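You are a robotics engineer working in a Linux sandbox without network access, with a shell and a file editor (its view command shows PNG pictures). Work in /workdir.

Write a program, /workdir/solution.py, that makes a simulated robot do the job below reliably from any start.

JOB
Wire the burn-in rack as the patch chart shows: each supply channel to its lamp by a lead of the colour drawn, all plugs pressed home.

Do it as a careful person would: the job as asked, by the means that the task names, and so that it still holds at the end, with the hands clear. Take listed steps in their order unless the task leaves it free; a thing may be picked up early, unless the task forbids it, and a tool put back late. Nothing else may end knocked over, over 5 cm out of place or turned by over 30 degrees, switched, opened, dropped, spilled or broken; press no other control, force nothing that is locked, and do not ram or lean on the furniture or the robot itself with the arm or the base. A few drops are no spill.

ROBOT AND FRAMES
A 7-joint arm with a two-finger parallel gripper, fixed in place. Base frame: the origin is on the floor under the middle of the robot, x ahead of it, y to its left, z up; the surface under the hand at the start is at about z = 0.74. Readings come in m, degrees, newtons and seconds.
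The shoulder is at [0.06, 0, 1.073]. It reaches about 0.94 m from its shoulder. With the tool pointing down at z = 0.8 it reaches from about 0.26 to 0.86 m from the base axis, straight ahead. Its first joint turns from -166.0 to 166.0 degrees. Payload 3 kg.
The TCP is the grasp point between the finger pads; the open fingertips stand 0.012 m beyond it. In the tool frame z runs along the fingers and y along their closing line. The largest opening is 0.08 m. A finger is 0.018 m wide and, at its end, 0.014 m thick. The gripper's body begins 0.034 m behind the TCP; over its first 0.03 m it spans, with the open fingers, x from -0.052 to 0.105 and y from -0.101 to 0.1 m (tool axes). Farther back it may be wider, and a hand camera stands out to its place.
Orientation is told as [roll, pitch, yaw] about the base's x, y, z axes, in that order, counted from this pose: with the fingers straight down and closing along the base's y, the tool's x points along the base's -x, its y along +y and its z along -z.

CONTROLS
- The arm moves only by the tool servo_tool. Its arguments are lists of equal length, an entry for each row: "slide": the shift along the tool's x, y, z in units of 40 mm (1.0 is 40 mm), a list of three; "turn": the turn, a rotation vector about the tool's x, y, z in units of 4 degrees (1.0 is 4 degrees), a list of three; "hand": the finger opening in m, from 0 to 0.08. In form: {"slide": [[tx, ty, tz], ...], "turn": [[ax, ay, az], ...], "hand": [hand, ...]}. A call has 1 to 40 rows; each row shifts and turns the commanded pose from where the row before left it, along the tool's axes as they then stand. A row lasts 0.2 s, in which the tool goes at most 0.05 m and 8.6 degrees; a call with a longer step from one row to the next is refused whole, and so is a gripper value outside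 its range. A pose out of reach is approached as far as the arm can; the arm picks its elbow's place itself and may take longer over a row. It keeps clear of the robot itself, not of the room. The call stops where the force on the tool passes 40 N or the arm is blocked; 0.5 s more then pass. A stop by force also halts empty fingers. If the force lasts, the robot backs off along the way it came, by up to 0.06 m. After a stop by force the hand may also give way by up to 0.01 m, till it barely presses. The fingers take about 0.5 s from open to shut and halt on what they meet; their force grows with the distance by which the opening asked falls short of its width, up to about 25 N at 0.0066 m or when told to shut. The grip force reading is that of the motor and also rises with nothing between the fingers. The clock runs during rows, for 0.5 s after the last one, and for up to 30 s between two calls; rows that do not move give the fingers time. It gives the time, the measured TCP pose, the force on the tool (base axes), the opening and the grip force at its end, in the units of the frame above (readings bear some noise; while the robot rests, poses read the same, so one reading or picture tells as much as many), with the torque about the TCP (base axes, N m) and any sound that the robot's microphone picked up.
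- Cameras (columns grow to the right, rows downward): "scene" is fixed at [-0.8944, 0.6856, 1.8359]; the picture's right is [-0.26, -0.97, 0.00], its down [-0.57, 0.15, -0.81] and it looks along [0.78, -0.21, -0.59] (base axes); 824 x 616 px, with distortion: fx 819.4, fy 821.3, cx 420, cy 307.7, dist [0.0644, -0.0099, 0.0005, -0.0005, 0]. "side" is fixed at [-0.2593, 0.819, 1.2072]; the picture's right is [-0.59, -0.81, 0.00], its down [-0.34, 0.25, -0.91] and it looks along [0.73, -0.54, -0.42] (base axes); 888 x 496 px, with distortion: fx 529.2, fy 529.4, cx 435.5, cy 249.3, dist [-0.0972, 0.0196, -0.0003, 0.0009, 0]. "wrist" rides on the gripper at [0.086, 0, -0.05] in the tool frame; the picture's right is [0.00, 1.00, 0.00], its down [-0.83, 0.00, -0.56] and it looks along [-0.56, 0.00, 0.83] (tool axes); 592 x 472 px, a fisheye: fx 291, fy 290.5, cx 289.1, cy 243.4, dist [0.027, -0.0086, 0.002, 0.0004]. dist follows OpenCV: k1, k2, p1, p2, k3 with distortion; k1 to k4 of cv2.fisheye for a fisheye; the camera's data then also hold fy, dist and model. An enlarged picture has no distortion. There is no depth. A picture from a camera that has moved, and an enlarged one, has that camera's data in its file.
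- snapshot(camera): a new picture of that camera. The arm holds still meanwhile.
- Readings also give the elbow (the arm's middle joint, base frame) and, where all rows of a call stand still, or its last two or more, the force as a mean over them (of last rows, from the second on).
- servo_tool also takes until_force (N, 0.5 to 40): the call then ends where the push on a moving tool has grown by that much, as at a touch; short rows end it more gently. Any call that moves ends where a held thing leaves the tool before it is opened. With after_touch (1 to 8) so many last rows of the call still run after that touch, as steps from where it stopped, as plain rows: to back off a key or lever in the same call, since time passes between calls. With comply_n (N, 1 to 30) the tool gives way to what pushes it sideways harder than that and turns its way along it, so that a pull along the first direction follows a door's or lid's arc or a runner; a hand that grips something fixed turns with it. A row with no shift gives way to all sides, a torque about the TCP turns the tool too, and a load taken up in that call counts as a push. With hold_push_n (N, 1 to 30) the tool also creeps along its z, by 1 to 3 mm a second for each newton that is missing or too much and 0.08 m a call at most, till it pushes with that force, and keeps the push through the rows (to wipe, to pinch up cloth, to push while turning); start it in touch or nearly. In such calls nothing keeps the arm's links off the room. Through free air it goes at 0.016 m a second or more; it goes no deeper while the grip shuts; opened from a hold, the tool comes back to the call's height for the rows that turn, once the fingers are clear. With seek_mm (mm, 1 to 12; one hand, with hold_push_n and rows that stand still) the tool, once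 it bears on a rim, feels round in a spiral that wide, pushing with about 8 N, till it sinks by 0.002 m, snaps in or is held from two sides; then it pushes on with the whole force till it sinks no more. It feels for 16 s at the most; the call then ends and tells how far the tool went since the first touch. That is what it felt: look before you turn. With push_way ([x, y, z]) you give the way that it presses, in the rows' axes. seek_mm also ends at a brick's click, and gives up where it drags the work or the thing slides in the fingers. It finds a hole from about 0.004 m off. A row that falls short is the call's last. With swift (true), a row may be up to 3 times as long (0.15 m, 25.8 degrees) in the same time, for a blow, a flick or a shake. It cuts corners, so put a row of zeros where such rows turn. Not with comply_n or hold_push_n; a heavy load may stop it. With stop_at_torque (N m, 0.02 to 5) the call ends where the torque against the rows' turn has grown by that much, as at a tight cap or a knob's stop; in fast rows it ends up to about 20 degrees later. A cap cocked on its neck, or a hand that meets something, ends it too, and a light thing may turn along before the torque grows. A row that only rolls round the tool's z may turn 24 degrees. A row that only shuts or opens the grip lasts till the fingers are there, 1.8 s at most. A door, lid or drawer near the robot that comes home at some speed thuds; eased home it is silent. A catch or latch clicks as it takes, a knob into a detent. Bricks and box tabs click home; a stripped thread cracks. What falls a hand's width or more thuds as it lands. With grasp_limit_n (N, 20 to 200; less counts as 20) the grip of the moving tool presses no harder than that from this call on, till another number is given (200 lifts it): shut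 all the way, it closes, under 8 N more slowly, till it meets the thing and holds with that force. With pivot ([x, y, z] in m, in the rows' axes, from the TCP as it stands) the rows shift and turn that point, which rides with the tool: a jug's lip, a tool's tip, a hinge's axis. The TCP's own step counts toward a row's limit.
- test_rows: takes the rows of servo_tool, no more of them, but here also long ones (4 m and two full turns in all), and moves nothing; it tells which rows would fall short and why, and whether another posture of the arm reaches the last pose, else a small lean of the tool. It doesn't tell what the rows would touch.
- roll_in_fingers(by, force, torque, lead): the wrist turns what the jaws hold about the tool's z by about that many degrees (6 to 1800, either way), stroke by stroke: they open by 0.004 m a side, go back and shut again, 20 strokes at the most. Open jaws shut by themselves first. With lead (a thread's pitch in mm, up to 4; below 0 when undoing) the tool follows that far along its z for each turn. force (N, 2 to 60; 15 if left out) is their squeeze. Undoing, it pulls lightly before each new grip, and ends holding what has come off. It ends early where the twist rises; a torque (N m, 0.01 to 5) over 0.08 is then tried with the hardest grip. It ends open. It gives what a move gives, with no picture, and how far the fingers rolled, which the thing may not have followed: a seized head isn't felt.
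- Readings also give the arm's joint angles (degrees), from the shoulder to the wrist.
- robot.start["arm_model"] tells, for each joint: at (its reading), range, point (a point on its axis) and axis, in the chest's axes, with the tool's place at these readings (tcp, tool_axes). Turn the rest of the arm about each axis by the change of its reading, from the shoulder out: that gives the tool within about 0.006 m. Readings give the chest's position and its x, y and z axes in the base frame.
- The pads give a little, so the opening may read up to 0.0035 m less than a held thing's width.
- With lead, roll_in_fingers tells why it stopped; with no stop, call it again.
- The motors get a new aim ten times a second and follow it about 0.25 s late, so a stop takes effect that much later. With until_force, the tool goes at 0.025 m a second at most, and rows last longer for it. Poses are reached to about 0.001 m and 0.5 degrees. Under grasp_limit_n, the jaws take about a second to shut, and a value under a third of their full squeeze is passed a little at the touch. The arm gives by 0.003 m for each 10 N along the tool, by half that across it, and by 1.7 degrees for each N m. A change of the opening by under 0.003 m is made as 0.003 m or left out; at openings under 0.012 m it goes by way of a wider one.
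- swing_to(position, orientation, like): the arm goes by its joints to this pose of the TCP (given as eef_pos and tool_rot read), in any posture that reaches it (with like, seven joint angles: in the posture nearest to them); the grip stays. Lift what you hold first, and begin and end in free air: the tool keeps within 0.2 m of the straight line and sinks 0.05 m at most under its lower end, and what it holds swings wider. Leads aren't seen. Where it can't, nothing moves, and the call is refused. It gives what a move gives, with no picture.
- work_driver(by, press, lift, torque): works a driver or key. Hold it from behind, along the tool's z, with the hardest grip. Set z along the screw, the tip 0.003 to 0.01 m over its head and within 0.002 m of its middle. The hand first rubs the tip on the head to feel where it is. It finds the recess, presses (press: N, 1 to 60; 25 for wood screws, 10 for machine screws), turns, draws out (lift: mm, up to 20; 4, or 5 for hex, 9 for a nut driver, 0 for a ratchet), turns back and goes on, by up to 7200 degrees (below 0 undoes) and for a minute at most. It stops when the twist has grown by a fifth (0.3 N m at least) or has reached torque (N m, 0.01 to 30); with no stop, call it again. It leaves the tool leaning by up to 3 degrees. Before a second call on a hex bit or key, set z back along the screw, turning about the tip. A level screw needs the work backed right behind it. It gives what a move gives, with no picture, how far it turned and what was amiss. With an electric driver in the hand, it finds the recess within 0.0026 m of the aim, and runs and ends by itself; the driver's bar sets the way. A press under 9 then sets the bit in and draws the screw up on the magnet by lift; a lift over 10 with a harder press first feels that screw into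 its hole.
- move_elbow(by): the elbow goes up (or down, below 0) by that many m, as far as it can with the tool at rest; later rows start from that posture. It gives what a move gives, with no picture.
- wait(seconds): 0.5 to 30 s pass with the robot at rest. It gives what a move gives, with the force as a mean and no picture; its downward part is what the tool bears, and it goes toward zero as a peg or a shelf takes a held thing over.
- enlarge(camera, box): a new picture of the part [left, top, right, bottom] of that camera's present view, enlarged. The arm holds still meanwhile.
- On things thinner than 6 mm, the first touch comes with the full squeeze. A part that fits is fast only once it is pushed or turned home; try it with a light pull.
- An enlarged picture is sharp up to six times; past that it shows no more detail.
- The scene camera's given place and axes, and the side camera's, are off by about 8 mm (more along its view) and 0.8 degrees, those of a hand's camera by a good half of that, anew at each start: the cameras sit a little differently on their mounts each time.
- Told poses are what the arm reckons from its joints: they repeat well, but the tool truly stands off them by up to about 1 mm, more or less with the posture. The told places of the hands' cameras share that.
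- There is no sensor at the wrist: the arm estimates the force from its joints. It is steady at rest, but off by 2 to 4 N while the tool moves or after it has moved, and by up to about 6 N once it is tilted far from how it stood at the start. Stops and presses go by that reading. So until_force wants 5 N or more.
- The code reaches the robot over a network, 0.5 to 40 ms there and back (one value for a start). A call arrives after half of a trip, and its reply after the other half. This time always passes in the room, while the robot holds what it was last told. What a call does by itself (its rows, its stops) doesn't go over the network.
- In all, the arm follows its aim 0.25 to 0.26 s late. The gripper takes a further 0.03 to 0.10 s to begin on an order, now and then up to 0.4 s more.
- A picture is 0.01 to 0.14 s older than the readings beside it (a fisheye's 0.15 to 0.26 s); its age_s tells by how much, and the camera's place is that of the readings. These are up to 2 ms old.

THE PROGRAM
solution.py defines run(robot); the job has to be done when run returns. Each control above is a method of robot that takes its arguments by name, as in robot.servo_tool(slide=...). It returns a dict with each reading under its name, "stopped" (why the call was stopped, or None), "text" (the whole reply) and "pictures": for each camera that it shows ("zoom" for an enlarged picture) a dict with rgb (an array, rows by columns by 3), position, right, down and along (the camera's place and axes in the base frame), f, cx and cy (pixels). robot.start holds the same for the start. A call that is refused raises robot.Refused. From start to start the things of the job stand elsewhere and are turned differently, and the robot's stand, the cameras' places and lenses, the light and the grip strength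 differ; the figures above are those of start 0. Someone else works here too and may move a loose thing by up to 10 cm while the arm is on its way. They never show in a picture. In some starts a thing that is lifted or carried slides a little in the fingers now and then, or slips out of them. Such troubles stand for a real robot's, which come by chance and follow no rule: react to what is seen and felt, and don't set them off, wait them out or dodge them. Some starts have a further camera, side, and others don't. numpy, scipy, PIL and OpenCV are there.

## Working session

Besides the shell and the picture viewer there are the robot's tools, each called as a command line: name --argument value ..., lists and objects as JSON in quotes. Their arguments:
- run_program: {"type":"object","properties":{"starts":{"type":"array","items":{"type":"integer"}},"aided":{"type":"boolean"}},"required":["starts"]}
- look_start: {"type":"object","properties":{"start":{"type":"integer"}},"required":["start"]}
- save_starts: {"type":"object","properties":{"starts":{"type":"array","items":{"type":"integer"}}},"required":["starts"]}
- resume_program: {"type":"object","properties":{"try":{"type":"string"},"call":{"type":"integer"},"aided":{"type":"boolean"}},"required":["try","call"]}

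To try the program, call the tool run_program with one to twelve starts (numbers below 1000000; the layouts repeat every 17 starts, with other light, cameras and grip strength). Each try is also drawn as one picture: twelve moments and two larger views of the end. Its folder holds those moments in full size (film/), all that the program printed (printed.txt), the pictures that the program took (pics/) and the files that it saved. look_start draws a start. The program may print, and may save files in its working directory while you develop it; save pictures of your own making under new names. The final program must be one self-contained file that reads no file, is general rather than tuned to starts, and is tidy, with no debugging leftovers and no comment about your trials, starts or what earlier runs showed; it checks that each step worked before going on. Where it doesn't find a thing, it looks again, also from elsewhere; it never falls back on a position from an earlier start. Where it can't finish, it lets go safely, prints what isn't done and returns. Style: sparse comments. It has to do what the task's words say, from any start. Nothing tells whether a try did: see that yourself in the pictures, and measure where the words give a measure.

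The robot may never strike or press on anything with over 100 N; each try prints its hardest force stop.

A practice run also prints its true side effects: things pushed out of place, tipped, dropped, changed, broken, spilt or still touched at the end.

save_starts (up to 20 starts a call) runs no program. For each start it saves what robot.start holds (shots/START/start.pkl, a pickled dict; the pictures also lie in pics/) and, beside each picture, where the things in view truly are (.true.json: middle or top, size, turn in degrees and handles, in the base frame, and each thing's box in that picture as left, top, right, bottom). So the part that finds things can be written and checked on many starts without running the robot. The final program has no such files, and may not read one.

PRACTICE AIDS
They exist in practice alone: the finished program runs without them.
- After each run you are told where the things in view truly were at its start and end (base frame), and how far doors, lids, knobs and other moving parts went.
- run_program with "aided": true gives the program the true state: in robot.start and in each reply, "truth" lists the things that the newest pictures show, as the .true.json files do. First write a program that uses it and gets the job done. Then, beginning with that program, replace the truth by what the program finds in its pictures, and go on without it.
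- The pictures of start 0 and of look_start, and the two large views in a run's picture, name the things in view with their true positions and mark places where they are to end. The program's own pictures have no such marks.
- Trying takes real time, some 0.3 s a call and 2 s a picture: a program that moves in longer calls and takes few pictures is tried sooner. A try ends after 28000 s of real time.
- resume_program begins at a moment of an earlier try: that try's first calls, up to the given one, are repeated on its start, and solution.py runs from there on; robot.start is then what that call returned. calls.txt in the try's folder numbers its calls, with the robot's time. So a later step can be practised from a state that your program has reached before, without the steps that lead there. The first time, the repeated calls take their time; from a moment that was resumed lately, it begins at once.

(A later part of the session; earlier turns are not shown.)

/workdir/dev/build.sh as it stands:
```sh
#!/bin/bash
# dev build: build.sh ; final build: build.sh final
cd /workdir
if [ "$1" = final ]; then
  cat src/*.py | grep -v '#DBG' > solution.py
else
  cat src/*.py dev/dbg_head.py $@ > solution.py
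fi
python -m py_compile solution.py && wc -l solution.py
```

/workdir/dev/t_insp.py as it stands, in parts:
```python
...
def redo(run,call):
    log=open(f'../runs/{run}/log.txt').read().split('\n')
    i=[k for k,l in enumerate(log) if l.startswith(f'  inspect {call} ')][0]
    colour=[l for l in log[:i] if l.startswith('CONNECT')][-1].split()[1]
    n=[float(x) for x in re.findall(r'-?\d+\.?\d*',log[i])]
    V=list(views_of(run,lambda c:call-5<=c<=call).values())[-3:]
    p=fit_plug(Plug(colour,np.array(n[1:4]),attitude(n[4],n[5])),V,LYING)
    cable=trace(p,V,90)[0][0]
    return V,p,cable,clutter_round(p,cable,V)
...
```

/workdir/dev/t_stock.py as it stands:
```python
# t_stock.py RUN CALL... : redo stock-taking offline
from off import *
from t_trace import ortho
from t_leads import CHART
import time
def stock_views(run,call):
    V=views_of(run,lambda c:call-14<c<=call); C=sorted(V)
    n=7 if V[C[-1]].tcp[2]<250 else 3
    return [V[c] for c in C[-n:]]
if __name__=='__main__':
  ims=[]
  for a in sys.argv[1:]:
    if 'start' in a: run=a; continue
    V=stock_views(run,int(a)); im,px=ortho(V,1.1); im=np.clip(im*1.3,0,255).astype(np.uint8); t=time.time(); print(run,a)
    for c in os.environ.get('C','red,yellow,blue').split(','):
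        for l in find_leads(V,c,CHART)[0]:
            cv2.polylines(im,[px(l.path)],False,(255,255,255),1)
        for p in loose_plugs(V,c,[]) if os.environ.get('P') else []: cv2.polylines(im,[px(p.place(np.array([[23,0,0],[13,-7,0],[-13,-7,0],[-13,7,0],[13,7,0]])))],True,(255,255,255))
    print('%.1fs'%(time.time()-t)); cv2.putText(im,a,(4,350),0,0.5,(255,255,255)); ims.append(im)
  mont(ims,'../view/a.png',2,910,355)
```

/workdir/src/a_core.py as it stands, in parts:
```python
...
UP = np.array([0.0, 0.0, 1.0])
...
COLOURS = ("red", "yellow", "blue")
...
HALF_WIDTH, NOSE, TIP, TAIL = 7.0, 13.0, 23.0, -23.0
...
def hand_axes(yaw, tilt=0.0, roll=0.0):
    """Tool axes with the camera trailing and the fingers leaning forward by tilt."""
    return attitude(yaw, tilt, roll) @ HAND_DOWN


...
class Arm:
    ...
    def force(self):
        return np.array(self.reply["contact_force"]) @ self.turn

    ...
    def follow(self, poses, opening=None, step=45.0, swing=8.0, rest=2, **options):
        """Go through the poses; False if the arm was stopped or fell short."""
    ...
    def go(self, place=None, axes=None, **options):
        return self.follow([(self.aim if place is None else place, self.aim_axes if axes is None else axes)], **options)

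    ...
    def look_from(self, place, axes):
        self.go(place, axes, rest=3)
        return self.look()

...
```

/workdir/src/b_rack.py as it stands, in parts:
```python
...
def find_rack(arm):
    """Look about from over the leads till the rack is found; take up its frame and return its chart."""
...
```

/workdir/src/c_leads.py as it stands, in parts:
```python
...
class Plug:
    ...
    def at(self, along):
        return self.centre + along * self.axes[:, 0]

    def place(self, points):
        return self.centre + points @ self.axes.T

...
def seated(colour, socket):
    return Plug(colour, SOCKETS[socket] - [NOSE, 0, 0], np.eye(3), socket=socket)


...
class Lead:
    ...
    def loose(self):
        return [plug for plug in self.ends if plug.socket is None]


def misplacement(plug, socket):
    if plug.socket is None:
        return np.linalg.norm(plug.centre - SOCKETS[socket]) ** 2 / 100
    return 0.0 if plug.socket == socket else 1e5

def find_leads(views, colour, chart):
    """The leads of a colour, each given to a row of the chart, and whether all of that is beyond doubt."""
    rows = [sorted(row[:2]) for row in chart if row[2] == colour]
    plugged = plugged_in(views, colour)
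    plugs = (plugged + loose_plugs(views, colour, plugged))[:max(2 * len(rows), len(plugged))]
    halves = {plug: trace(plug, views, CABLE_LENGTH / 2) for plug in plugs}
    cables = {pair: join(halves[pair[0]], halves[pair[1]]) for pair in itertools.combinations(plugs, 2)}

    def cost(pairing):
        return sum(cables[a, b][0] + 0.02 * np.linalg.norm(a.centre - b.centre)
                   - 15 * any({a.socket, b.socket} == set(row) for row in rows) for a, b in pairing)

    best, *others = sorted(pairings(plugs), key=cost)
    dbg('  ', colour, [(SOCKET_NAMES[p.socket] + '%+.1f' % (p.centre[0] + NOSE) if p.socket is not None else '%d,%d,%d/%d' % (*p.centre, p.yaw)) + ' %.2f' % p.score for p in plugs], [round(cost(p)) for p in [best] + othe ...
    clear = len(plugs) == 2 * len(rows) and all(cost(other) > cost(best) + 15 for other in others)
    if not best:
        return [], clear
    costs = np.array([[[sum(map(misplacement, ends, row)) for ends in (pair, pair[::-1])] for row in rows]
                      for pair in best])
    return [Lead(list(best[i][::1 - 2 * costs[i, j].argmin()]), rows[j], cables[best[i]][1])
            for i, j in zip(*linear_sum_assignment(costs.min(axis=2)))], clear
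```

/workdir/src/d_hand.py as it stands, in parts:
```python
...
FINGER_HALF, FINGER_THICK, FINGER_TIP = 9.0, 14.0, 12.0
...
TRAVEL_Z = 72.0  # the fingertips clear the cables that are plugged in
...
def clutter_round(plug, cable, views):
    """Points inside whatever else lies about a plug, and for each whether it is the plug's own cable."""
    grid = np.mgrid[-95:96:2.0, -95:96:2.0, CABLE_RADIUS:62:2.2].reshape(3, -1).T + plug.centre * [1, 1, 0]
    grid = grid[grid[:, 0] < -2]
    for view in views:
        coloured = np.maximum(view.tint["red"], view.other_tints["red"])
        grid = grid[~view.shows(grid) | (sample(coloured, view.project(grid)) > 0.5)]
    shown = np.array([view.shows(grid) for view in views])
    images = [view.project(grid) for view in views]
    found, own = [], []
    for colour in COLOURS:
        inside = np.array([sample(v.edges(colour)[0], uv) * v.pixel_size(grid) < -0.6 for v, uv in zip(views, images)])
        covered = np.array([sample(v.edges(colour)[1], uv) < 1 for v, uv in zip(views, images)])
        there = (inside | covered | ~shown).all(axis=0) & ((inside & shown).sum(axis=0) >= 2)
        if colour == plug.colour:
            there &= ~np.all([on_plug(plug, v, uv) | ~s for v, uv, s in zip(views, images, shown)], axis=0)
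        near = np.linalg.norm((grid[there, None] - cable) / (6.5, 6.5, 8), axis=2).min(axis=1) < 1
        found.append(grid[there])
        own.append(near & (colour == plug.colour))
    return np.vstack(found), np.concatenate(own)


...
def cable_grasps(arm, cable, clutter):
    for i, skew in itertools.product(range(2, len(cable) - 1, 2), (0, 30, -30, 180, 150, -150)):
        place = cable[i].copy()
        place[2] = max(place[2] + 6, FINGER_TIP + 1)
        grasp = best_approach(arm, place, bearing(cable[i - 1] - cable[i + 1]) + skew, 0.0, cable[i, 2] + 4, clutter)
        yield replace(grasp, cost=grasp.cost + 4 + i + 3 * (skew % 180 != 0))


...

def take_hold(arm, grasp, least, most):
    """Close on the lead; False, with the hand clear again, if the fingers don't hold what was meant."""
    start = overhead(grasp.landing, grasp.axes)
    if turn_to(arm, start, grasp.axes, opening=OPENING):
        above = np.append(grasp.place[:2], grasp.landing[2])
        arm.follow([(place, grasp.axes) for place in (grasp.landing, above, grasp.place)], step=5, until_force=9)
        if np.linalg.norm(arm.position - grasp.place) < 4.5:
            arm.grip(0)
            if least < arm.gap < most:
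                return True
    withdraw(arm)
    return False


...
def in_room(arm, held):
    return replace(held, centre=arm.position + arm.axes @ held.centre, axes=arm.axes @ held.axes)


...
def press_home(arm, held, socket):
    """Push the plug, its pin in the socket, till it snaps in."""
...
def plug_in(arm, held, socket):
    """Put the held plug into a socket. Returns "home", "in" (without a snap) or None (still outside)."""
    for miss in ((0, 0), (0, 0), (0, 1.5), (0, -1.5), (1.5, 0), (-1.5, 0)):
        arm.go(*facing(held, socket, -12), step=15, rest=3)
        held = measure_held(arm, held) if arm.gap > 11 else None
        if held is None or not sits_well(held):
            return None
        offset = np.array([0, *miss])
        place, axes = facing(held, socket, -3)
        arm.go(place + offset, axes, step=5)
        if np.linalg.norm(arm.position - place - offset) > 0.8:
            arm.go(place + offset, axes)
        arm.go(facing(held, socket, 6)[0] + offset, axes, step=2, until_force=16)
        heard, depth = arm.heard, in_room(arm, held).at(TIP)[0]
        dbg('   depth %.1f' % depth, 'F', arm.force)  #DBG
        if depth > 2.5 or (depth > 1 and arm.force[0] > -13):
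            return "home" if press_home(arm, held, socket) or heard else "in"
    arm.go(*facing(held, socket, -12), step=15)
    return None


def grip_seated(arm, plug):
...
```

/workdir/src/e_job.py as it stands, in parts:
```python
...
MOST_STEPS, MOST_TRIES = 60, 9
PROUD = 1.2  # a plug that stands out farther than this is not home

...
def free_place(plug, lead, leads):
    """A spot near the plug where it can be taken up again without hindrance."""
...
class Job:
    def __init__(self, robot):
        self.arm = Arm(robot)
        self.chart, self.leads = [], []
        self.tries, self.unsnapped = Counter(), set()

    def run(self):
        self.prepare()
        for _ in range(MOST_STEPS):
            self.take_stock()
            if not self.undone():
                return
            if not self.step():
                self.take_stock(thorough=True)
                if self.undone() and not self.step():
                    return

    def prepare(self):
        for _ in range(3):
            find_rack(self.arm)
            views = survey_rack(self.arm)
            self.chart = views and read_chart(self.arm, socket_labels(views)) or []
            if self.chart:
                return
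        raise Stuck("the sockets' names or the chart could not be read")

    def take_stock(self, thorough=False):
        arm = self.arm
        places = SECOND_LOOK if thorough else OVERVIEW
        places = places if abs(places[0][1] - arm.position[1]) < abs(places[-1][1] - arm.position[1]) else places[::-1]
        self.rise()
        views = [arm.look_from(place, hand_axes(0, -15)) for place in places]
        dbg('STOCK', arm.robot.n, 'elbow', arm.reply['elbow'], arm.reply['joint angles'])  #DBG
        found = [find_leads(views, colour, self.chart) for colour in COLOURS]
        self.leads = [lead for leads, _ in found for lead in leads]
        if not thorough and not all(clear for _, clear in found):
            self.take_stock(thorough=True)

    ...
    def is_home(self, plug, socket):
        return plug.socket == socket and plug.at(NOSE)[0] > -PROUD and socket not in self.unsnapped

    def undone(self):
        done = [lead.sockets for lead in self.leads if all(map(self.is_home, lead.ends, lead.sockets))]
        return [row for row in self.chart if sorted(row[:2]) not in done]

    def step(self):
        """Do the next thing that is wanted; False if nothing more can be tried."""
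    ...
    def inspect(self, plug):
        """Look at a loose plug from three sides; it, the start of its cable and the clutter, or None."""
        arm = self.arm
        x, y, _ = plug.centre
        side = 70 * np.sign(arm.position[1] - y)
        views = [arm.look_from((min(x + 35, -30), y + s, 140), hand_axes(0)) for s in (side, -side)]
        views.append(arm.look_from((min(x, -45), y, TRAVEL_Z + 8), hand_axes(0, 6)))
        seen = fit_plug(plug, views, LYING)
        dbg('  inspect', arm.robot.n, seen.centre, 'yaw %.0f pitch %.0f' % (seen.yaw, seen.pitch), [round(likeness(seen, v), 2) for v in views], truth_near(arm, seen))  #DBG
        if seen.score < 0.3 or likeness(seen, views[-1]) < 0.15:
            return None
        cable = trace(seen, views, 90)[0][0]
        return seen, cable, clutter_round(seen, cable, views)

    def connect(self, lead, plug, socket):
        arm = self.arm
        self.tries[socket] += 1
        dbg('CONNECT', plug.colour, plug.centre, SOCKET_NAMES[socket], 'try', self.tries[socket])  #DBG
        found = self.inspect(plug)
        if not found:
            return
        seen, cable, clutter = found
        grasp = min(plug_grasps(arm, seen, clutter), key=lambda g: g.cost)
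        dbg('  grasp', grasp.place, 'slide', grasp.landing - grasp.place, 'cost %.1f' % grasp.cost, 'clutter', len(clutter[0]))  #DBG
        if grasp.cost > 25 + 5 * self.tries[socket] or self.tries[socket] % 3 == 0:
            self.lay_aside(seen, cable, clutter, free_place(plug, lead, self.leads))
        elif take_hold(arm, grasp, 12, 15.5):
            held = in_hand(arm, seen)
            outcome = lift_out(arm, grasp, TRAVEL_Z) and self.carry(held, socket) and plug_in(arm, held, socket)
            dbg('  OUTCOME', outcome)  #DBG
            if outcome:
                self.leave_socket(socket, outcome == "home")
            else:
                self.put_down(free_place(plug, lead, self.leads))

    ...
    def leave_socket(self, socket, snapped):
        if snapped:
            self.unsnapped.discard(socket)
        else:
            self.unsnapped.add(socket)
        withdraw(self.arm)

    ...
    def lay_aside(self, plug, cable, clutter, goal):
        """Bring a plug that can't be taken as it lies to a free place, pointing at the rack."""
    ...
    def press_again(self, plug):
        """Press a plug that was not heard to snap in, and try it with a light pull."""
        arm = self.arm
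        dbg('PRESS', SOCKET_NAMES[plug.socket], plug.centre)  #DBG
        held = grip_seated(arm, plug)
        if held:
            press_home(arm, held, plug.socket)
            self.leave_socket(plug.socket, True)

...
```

```bash
cd /workdir; python - <<'EOF'
import re
def sub(f, a, b, n=1):
    s=open(f).read(); assert s.count(a)>=1, (f,a); open(f,'w').write(s.replace(a,b) if n==0 else s.replace(a,b,n))
E='src/e_job.py'; D='src/d_hand.py'; C='src/c_leads.py'
s=open(E).read()
i=s.index('    def prepare(self):'); j=s.index('    def take_stock')
s=s[:i]+s[j:]
open(E,'w').write(s)
sub(E,'''        self.prepare()
        for _ in range(MOST_STEPS):
            self.take_stock()
            if not self.undone():
                return
            if not self.step():
                self.take_stock(thorough=True)
                if self.undone() and not self.step():
                    return
''','''        self.chart = find_rack(self.arm)
        for _ in range(MOST_STEPS):
            self.take_stock()
            if not self.step():
                self.take_stock(thorough=True)
                if not self.step():
                    return
        self.take_stock(thorough=True)
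''')
sub(E,'PROUD = 1.2  # a plug that stands out farther than this is not home','PROUD = 1.2  # a plug that stands out farther than this is not home; from afar, twice as far')
sub(E,'''        self.chart, self.leads = [], []
        self.tries, self.unsnapped = Counter(), set()''','''        self.chart, self.leads, self.proud = [], [], PROUD
        self.tries, self.misses, self.unsnapped = Counter(), Counter(), set()''')
sub(E,'''        found = [find_leads(views, colour, self.chart) for colour in COLOURS]
        self.leads = [lead for leads, _ in found for lead in leads]
        if not thorough and not all(clear for _, clear in found):
            self.take_stock(thorough=True)''','''        found = [find_leads(views, colour, self.chart, self.leads) for colour in COLOURS]
        if thorough or all(clear for _, clear in found):
            self.leads = [lead for leads, _ in found for lead in leads]
            self.proud = PROUD if thorough else 2 * PROUD
        else:
            self.take_stock(thorough=True)''')
sub(E,'plug.at(NOSE)[0] > -PROUD','plug.at(NOSE)[0] > -self.proud')
sub(E,'''        """Look at a loose plug from three sides; it, the start of its cable and the clutter, or None."""''','''        """Look at a loose plug from four sides; it, the start of its cable and the clutter, or None."""''')
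sub(E,'''        views = [arm.look_from((min(x + 35, -30), y + s, 140), hand_axes(0)) for s in (side, -side)]
        views.append(arm.look_from((min(x, -45), y, TRAVEL_Z + 8), hand_axes(0, 6)))''','''        stands = [((min(x + 100, 10), y, 170), -15), ((min(x + 35, -30), y + side, 140), 0),
                  ((min(x + 35, -30), y - side, 140), 0), ((min(x, -45), y, TRAVEL_Z + 8), 6)]
        views = [arm.look_from(place, hand_axes(0, tilt)) for place, tilt in stands]''')
sub(E,'''        if grasp.cost > 25 + 5 * self.tries[socket] or self.tries[socket] % 3 == 0:
            self.lay_aside(seen, cable, clutter, free_place(plug, lead, self.leads))
        elif take_hold(arm, grasp, 12, 15.5):
''','''        if grasp.cost > 20 + 10 * self.tries[socket] or self.misses[socket] >= 2:
            self.misses[socket] = 0
            self.lay_aside(seen, cable, clutter, free_place(plug, lead, self.leads))
            return
        self.misses[socket] += 1
        if take_hold(arm, grasp, 12, 15.5):
''')
sub(E,'''            if outcome:
                self.leave_socket(socket, outcome == "home")''','''            if outcome:
                lead.ends[lead.ends.index(plug)] = seated(plug.colour, socket)
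                self.leave_socket(socket, outcome == "home")''')
sub(E,'Press a plug that was not heard to snap in, and try it with a light pull.','Press a plug that stands proud or was not heard to snap in.')

sub(D,'''        there = (inside | covered | ~shown).all(axis=0) & ((inside & shown).sum(axis=0) >= 2)
''','''        there = (inside | covered | ~shown).all(axis=0) & ((inside & shown).sum(axis=0) >= 2)
        there &= (shown & ~inside).sum(axis=0) <= 1
''')
sub(D,'''    grid = grid[grid[:, 0] < -2]
''','''    grid = grid[(grid[:, 0] < -2) & (np.abs((grid - plug.centre) @ plug.axes) > (NOSE, HALF_WIDTH, HALF_WIDTH)).any(axis=1)]
''')
sub(D,'''        above = np.append(grasp.place[:2], grasp.landing[2])
        arm.follow([(place, grasp.axes) for place in (grasp.landing, above, grasp.place)], step=5, until_force=9)
        if np.linalg.norm(arm.position - grasp.place) < 4.5:
''','''        stops = (grasp.landing, np.append(grasp.place[:2], grasp.landing[2]), grasp.place)
        if all(feel_to(arm, place, grasp.axes) for place in stops):
''')
sub(D,'''def take_hold(''','''def feel_to(arm, place, axes):
    """Go there gently; False if something is met well short of it."""
    if np.linalg.norm(place - arm.aim) > 2 and not arm.go(place, axes, step=5, until_force=9):
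        arm.go(arm.position + 0.7 * UP, axes, rest=0)
    return np.linalg.norm(arm.position - place) < 5


def take_hold(''')
sub(D,'max(place[2] + 6, FINGER_TIP + 1)','max(place[2] + 6, FINGER_TIP + 1.7)')
sub(D,'step=2, until_force=16)','step=2, until_force=22)')
sub(D,'''        if depth > 2.5 or (depth > 1 and arm.force[0] > -13):
            return "home" if press_home(arm, held, socket) or heard else "in"
''','''        if depth > 2.5 or (depth > 1 and arm.force[0] > -13):
            if press_home(arm, held, socket) or heard:
                return "home"
            if in_room(arm, held).at(TIP)[0] > 6:
                return "in"
''')
sub(C,'def find_leads(views, colour, chart):','def find_leads(views, colour, chart, last_seen):')
sub(C,'''    def cost(pairing):
        return sum(cables[a, b][0] + 0.02 * np.linalg.norm(a.centre - b.centre)
                   - 15 * any({a.socket, b.socket} == set(row) for row in rows) for a, b in pairing)
''','''    def cost(pairing):
        return sum(cables[a, b][0] + 0.02 * np.linalg.norm(a.centre - b.centre)
                   - 30 * any({a.socket, b.socket} == set(row) for row in rows)
                   - 15 * any(lead.lay_at(a, b) or lead.lay_at(b, a) for lead in last_seen) for a, b in pairing)
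''')
sub(C,'''        return [plug for plug in self.ends if plug.socket is None]
''','''        return [plug for plug in self.ends if plug.socket is None]

    def lay_at(self, *plugs):
        return all(plug.colour == end.colour and np.linalg.norm(plug.centre - end.centre) < 25
                   for plug, end in zip(plugs, self.ends))
''')
EOF
sed -i 's/find_leads(V,c,CHART)/find_leads(V,c,CHART,[])/' dev/t_stock.py; sed -i 's/call-5<=c<=call).values())\[-3:\]/call-7<=c<=call).values())[-4:]/; s/mont(ims,.\.\.\/view\/a.png.,4,380,380)/mont(ims,"..\/view\/a.png",5,380,380)/' dev/t_insp.py; dev/build.sh; grep -v '^  #' runs/007_start1/log.txt | cut -c1-200 | tail -22
```

```text
1238 solution.py
   yellow ['C-0.6 0.83', '3-0.7 0.88', '4-0.8 0.85', 'D-0.5 0.80'] [3, 39, 343]
   blue ['2-0.2 0.90', '6+0.4 0.76', 'E-0.0 0.89', '-93,188,7/58 0.50'] [54, 613, 613]
CONNECT blue [-93.81 188.37   7.21] A try 1
  inspect 446 [-93.97 188.38   7.22] yaw 60 pitch -0 [0.79, 0.53, 0.83] TRUTH off [-1.1 -0.8  0.8] yaw -0 tilt 90
  grasp [-95.49 185.79  15.73] slide [-3.98 42.33 13.8 ] cost 20.7 clutter 3759
   held [-0.42  0.    8.02] -> [-2.01 -0.1   5.9 ] pitch 0.1 -> 4.2 [0.83] TRUTH off [-2.6 -0.   1.5] yaw 0 tilt 96
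   depth 3.2 F [-7.71 -0.64  2.9 ]
  OUTCOME home
STOCK 467 elbow [0.191, 0.1779, 1.3131] [73.7, 35.0, -67.3, 102.0, 23.4, 77.2, -45.8]
   red ['B-0.7 0.86', '1-0.7 0.82', '5-0.5 0.87', 'F-0.4 0.86'] [294, 616, 616]
   yellow ['C-1.3 0.80', '3-0.8 0.83', '4-0.8 0.83', 'D-1.0 0.79'] [7, 42, 345]
   blue ['A-0.3 0.77', '2-0.5 0.83', '6-0.5 0.84', 'E-0.2 0.86'] [37, 616, 616]
PRESS C [-14.28 194.6   41.99]
STOCK 483 elbow [0.1932, 0.1729, 1.3159] [72.5, 34.0, -65.6, 101.9, 22.4, 77.0, -45.1]
   red ['B-0.8 0.84', '1-1.0 0.81', '5-0.5 0.88', 'F-0.4 0.89'] [295, 616, 616]
   yellow ['C-1.2 0.84', '3-0.8 0.83', '4-0.8 0.82', 'D-0.8 0.81'] [8, 41, 345]
   blue ['A-0.5 0.74', '2-0.5 0.85', '6-0.2 0.86', 'E-0.2 0.88'] [41, 616, 616]
PRESS C [-14.25 194.89  42.05]
STOCK 499 elbow [0.194, 0.1651, 1.3208] [71.3, 32.1, -63.4, 102.3, 20.4, 76.2, -43.8]
   red ['B-0.6 0.84', '1-0.6 0.83', '5-0.5 0.87', 'F-0.2 0.86'] [69, 616, 616]
   yellow ['C-0.9 0.84', '3-0.8 0.84', '4-0.7 0.83', 'D-0.8 0.77'] [8, 41, 343]
   blue ['A-0.4 0.76', '2-0.2 0.85', '6-0.2 0.85', 'E+0.2 0.81'] [41, 616, 616]
```

```bash
cd /workdir; python - <<'EOF'
def sub(f, a, b):
    s=open(f).read(); assert s.count(a)==1, (f,a); open(f,'w').write(s.replace(a,b))
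D='src/d_hand.py'
sub(D,'if np.linalg.norm(place - arm.aim) > 2 and not arm.go(place, axes, step=5, until_force=9):','if not arm.go(place, axes, step=5, until_force=9):')
sub(D,'''        stops = (grasp.landing, np.append(grasp.place[:2], grasp.landing[2]), grasp.place)
        if all(feel_to(arm, place, grasp.axes) for place in stops):''','''        stops = map(tuple, (grasp.landing, np.append(grasp.place[:2], grasp.landing[2]), grasp.place))
        if all(feel_to(arm, place, grasp.axes) for place in dict.fromkeys(stops)):''')
EOF
dev/build.sh
```

```text
1238 solution.py
```

run_program --starts '[0,2,3,4,5,6]' --aided true

```text
start 0: the program ran to its end; ended at 724 s after 428 calls; force stops 0; side effects: none; picture: runs/008_start0/film.png
truly, at the start (base frame, m): red patch lead middle [0.155, 0.42, 0.745]; red plug middle [0.148, 0.552, 0.747], turned -9.0 degrees; red plug middle [0.205, 0.532, 0.747], turned -9.0 degrees; blue patch lead middle [0.214, 0.389, 0.743]; blue plug middle [0.282, 0.497, 0.747], turned -44.0 degrees; blue plug middle [0.325, 0.453, 0.747], turned -46.0 degrees; yellow patch lead middle [0.349, 0.291, 0.744]; yellow plug middle [0.386, 0.415, 0.747], turned -31.0 degrees; yellow plug middle [0.438, 0.381, 0.747], turned -30.0 degrees; yellow patch lead middle [0.412, 0.244, 0.744]; yellow plug middle [0.491, 0.344, 0.747], turned -50.0 degrees; yellow plug middle [0.528, 0.295, 0.747], turned -54.0 degrees; red patch lead middle [0.5, 0.126, 0.744]; red plug middle [0.567, 0.238, 0.747], turned -44.0 degrees; red plug middle [0.603, 0.193, 0.747], turned -46.0 degrees; blue patch lead middle [0.598, 0.093, 0.744]
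truly, at the end (base frame, m): red patch lead middle [0.3, 0.479, 0.759]; red plug middle [0.317, 0.628, 0.782], turned -45.0 degrees; red plug middle [0.441, 0.504, 0.781], turned -45.0 degrees; blue patch lead middle [0.296, 0.513, 0.76]; blue plug middle [0.257, 0.688, 0.782], turned -45.0 degrees; blue plug middle [0.471, 0.475, 0.782], turned -45.0 degrees; yellow patch lead middle [0.378, 0.413, 0.761]; yellow plug middle [0.377, 0.568, 0.782], turned -45.0 degrees; yellow plug middle [0.53, 0.416, 0.782], turned -45.0 degrees; yellow patch lead middle [0.484, 0.308, 0.761]; yellow plug middle [0.5, 0.445, 0.782], turned -45.0 degrees; yellow plug middle [0.653, 0.293, 0.782], turned -45.0 degrees; red patch lead middle [0.597, 0.211, 0.762]; red plug middle [0.56, 0.386, 0.782], turned -45.0 degrees; red plug middle [0.773, 0.172, 0.782], turned -45.0 degrees; blue patch lead middle [0.565, 0.214, 0.759]
steps 13 time 723.5 undone 0

start 2: the program ran to its end; ended at 765 s after 463 calls; force stops 0; side effects: none; picture: runs/008_start2/film.png
truly, at the start (base frame, m): red patch lead middle [0.043, 0.608, 0.743]; red plug middle [0.139, 0.693, 0.747], turned -63.0 degrees; red plug middle [0.167, 0.637, 0.747], turned -63.0 degrees; blue patch lead middle [0.205, 0.447, 0.744]; blue plug middle [0.304, 0.544, 0.747], turned -56.0 degrees; blue plug middle [0.317, 0.48, 0.747], turned -53.0 degrees; yellow patch lead middle [0.259, 0.494, 0.743]; yellow plug middle [0.344, 0.588, 0.747], turned -56.0 degrees; yellow plug middle [0.38, 0.537, 0.747], turned -56.0 degrees; yellow patch lead middle [0.393, 0.323, 0.743]; yellow plug middle [0.408, 0.45, 0.747], turned -21.0 degrees; yellow plug middle [0.466, 0.428, 0.747], turned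 -21.0 degrees; red patch lead middle [0.49, 0.242, 0.744]; red plug middle [0.553, 0.362, 0.747], turned -40.0 degrees; red plug middle [0.588, 0.309, 0.747], turned -38.0 degrees; blue patch lead middle [0.56, 0.185, 0.744]
truly, at the end (base frame, m): red patch lead middle [0.264, 0.586, 0.76]; red plug middle [0.282, 0.734, 0.782], turned -45.0 degrees; red plug middle [0.406, 0.611, 0.781], turned -45.0 degrees; blue patch lead middle [0.26, 0.619, 0.759]; blue plug middle [0.222, 0.795, 0.782], turned -45.0 degrees; blue plug middle [0.435, 0.581, 0.782], turned -45.0 degrees; yellow patch lead middle [0.336, 0.519, 0.76]; yellow plug middle [0.342, 0.674, 0.782], turned -45.0 degrees; yellow plug middle [0.495, 0.522, 0.782], turned -45.0 degrees; yellow patch lead middle [0.454, 0.405, 0.757]; yellow plug middle [0.465, 0.551, 0.782], turned -45.0 degrees; yellow plug middle [0.618, 0.399, 0.782], turned -45.0 degrees; red patch lead middle [0.56, 0.332, 0.764]; red plug middle [0.524, 0.492, 0.782], turned -45.0 degrees; red plug middle [0.737, 0.279, 0.781], turned -46.0 degrees; blue patch lead middle [0.583, 0.314, 0.771]
steps 14 time 764.7 undone 0

start 3: the program ran to its end; ended at 1385 s after 824 calls; force stops 0; side effects: none; picture: runs/008_start3/film.png
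truly, at the start (base frame, m): red patch lead middle [0.184, 0.585, 0.743]; red plug middle [0.226, 0.706, 0.747], turned -33.0 degrees; red plug middle [0.278, 0.672, 0.747], turned -33.0 degrees; blue patch lead middle [0.305, 0.424, 0.744]; blue plug middle [0.306, 0.552, 0.747], turned -13.0 degrees; blue plug middle [0.366, 0.536, 0.747], turned -18.0 degrees; yellow patch lead middle [0.366, 0.338, 0.744]; yellow plug middle [0.429, 0.447, 0.747], turned -43.0 degrees; yellow plug middle [0.475, 0.405, 0.747], turned -44.0 degrees; yellow patch lead middle [0.443, 0.261, 0.743]; yellow plug middle [0.529, 0.355, 0.747], turned -56.0 degrees; yellow plug middle [0.563, 0.303, 0.747], turned -56.0 degrees; red patch lead middle [0.546, 0.239, 0.743]; red plug middle [0.652, 0.32, 0.747], turned -84.0 degrees; red plug middle [0.658, 0.258, 0.747], turned -84.0 degrees; blue patch lead middle [0.597, 0.031, 0.743]
truly, at the end (base frame, m): red patch lead middle [0.319, 0.534, 0.762]; red plug middle [0.351, 0.657, 0.78], turned -37.0 degrees; red plug middle [0.474, 0.539, 0.782], turned -48.0 degrees; blue patch lead middle [0.337, 0.546, 0.762]; blue plug middle [0.292, 0.722, 0.782], turned -42.0 degrees; blue plug middle [0.506, 0.51, 0.782], turned -45.0 degrees; yellow patch lead middle [0.403, 0.455, 0.76]; yellow plug middle [0.413, 0.604, 0.782], turned -45.0 degrees; yellow plug middle [0.565, 0.451, 0.782], turned -45.0 degrees; yellow patch lead middle [0.532, 0.323, 0.761]; yellow plug middle [0.536, 0.481, 0.782], turned -45.0 degrees; yellow plug middle [0.688, 0.328, 0.782], turned -46.0 degrees; red patch lead middle [0.637, 0.242, 0.763]; red plug middle [0.595, 0.421, 0.782], turned -45.0 degrees; red plug middle [0.809, 0.208, 0.782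], turned -45.0 degrees; blue patch lead middle [0.601, 0.25, 0.76]
Not done: channel 1 to lamp B (red)
steps 20 time 1385.2 undone 1

start 4: the program ran to its end; ended at 790 s after 473 calls; force stops 0; side effects: none; picture: runs/008_start4/film.png
truly, at the start (base frame, m): red patch lead middle [0.159, 0.404, 0.743]; red plug middle [0.237, 0.505, 0.747], turned -52.0 degrees; red plug middle [0.276, 0.456, 0.747], turned -52.0 degrees; blue patch lead middle [0.279, 0.356, 0.743]; blue plug middle [0.352, 0.461, 0.747], turned -49.0 degrees; blue plug middle [0.393, 0.415, 0.747], turned -49.0 degrees; yellow patch lead middle [0.348, 0.25, 0.743]; yellow plug middle [0.442, 0.338, 0.747], turned -61.0 degrees; yellow plug middle [0.472, 0.283, 0.747], turned -61.0 degrees; yellow patch lead middle [0.481, 0.085, 0.744]; yellow plug middle [0.511, 0.212, 0.747], turned -28.0 degrees; yellow plug middle [0.558, 0.178, 0.747], turned -21.0 degrees; red patch lead middle [0.58, 0.075, 0.744]; red plug middle [0.639, 0.189, 0.747], turned -42.0 degrees; red plug middle [0.685, 0.147, 0.747], turned -43.0 degrees; blue patch lead middle [0.587, -0.007, 0.746]
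truly, at the end (base frame, m): red patch lead middle [0.341, 0.37, 0.762]; red plug middle [0.353, 0.522, 0.782], turned -45.0 degrees; red plug middle [0.476, 0.399, 0.782], turned -45.0 degrees; blue patch lead middle [0.335, 0.346, 0.759]; blue plug middle [0.283, 0.483, 0.752], turned -33.0 degrees; blue plug middle [0.506, 0.369, 0.782], turned -45.0 degrees; yellow patch lead middle [0.412, 0.303, 0.759]; yellow plug middle [0.413, 0.462, 0.782], turned -45.0 degrees; yellow plug middle [0.565, 0.31, 0.782], turned -45.0 degrees; yellow patch lead middle [0.533, 0.182, 0.759]; yellow plug middle [0.536, 0.339, 0.782], turned -45.0 degrees; yellow plug middle [0.688, 0.186, 0.781], turned -45.0 degrees; red patch lead middle [0.632, 0.104, 0.765]; red plug middle [0.595, 0.28, 0.782], turned -45.0 degrees; red plug middle [0.809, 0.066, 0.782], turned -45.0 degrees; blue patch lead middle [0.603, 0.106, 0.759]
Not done: channel 2 to lamp A (blue)
steps 15 time 789.9 undone 1

start 5: the program ran to its end; ended at 142 s after 116 calls; force stops 0; side effects: none; picture: runs/008_start5/film.png
truly, at the start (base frame, m): red patch lead middle [0.304, 0.465, 0.743]; red plug middle [0.305, 0.593, 0.747], turned -15.0 degrees; red plug middle [0.365, 0.578, 0.747], turned -15.0 degrees; blue patch lead middle [0.395, 0.263, 0.745]; blue plug middle [0.431, 0.383, 0.747], turned -33.0 degrees; blue plug middle [0.487, 0.356, 0.747], turned -30.0 degrees; yellow patch lead middle [0.44, 0.314, 0.743]; yellow plug middle [0.529, 0.405, 0.747], turned -59.0 degrees; yellow plug middle [0.562, 0.353, 0.747], turned -58.0 degrees; yellow patch lead middle [0.536, 0.211, 0.743]; yellow plug middle [0.614, 0.311, 0.747], turned -51.0 degrees; yellow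 plug middle [0.652, 0.263, 0.747], turned -55.0 degrees; red patch lead middle [0.54, 0.09, 0.743]; red plug middle [0.558, 0.225, 0.747], turned -15.0 degrees; red plug middle [0.608, 0.187, 0.747], turned -19.0 degrees; blue patch lead middle [0.666, 0.075, 0.743]
truly, at the end (base frame, m): red patch lead middle [0.304, 0.465, 0.743]; red plug middle [0.305, 0.593, 0.747], turned -15.0 degrees; red plug middle [0.365, 0.578, 0.747], turned -15.0 degrees; blue patch lead middle [0.395, 0.263, 0.745]; blue plug middle [0.431, 0.383, 0.747], turned -33.0 degrees; blue plug middle [0.487, 0.356, 0.747], turned -30.0 degrees; yellow patch lead middle [0.44, 0.314, 0.743]; yellow plug middle [0.529, 0.405, 0.747], turned -59.0 degrees; yellow plug middle [0.562, 0.353, 0.747], turned -58.0 degrees; yellow patch lead middle [0.536, 0.211, 0.743]; yellow plug middle [0.614, 0.311, 0.747], turned -51.0 degrees; yellow plug middle [0.652, 0.263, 0.747], turned -55.0 degrees; red patch lead middle [0.54, 0.09, 0.743]; red plug middle [0.558, 0.225, 0.747], turned -15.0 degrees; red plug middle [0.608, 0.187, 0.747], turned -19.0 degrees; blue patch lead middle [0.666, 0.075, 0.743]
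Stopped: the rack or its chart could not be made out
steps 0 time 142.2 undone 0

start 6: the program ran to its end; ended at 1191 s after 706 calls; force stops 0; side effects: none; picture: runs/008_start6/film.png
truly, at the start (base frame, m): red patch lead middle [0.089, 0.596, 0.744]; red plug middle [0.137, 0.714, 0.747], turned -34.0 degrees; red plug middle [0.187, 0.678, 0.747], turned -39.0 degrees; blue patch lead middle [0.181, 0.571, 0.743]; blue plug middle [0.299, 0.62, 0.747], turned -81.0 degrees; blue plug middle [0.309, 0.559, 0.747], turned -82.0 degrees; yellow patch lead middle [0.327, 0.416, 0.743]; yellow plug middle [0.366, 0.537, 0.747], turned -32.0 degrees; yellow plug middle [0.419, 0.504, 0.747], turned -32.0 degrees; yellow patch lead middle [0.43, 0.33, 0.744]; yellow plug middle [0.479, 0.449, 0.747], turned -34.0 degrees; yellow plug middle [0.527, 0.411, 0.747], turned -40.0 degrees; red patch lead middle [0.468, 0.242, 0.744]; red plug middle [0.54, 0.345, 0.747], turned -47.0 degrees; red plug middle [0.584, 0.299, 0.747], turned -47.0 degrees; blue patch lead middle [0.555, 0.149, 0.743]
truly, at the end (base frame, m): red patch lead middle [0.265, 0.586, 0.758]; red plug middle [0.282, 0.734, 0.782], turned -45.0 degrees; red plug middle [0.406, 0.611, 0.782], turned -45.0 degrees; blue patch lead middle [0.26, 0.618, 0.764]; blue plug middle [0.222, 0.795, 0.782], turned -45.0 degrees; blue plug middle [0.435, 0.581, 0.782], turned -46.0 degrees; yellow patch lead middle [0.34, 0.516, 0.76]; yellow plug middle [0.342, 0.674, 0.782], turned -45.0 degrees; yellow plug middle [0.495, 0.522, 0.782], turned -45.0 degrees; yellow patch lead middle [0.465, 0.391, 0.76]; yellow plug middle [0.465, 0.551, 0.782], turned -46.0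 degrees; yellow plug middle [0.618, 0.399, 0.782], turned -45.0 degrees; red patch lead middle [0.561, 0.316, 0.765]; red plug middle [0.525, 0.492, 0.782], turned -45.0 degrees; red plug middle [0.738, 0.278, 0.782], turned -46.0 degrees; blue patch lead middle [0.532, 0.319, 0.759]
steps 22 time 1191.0 undone 0
```

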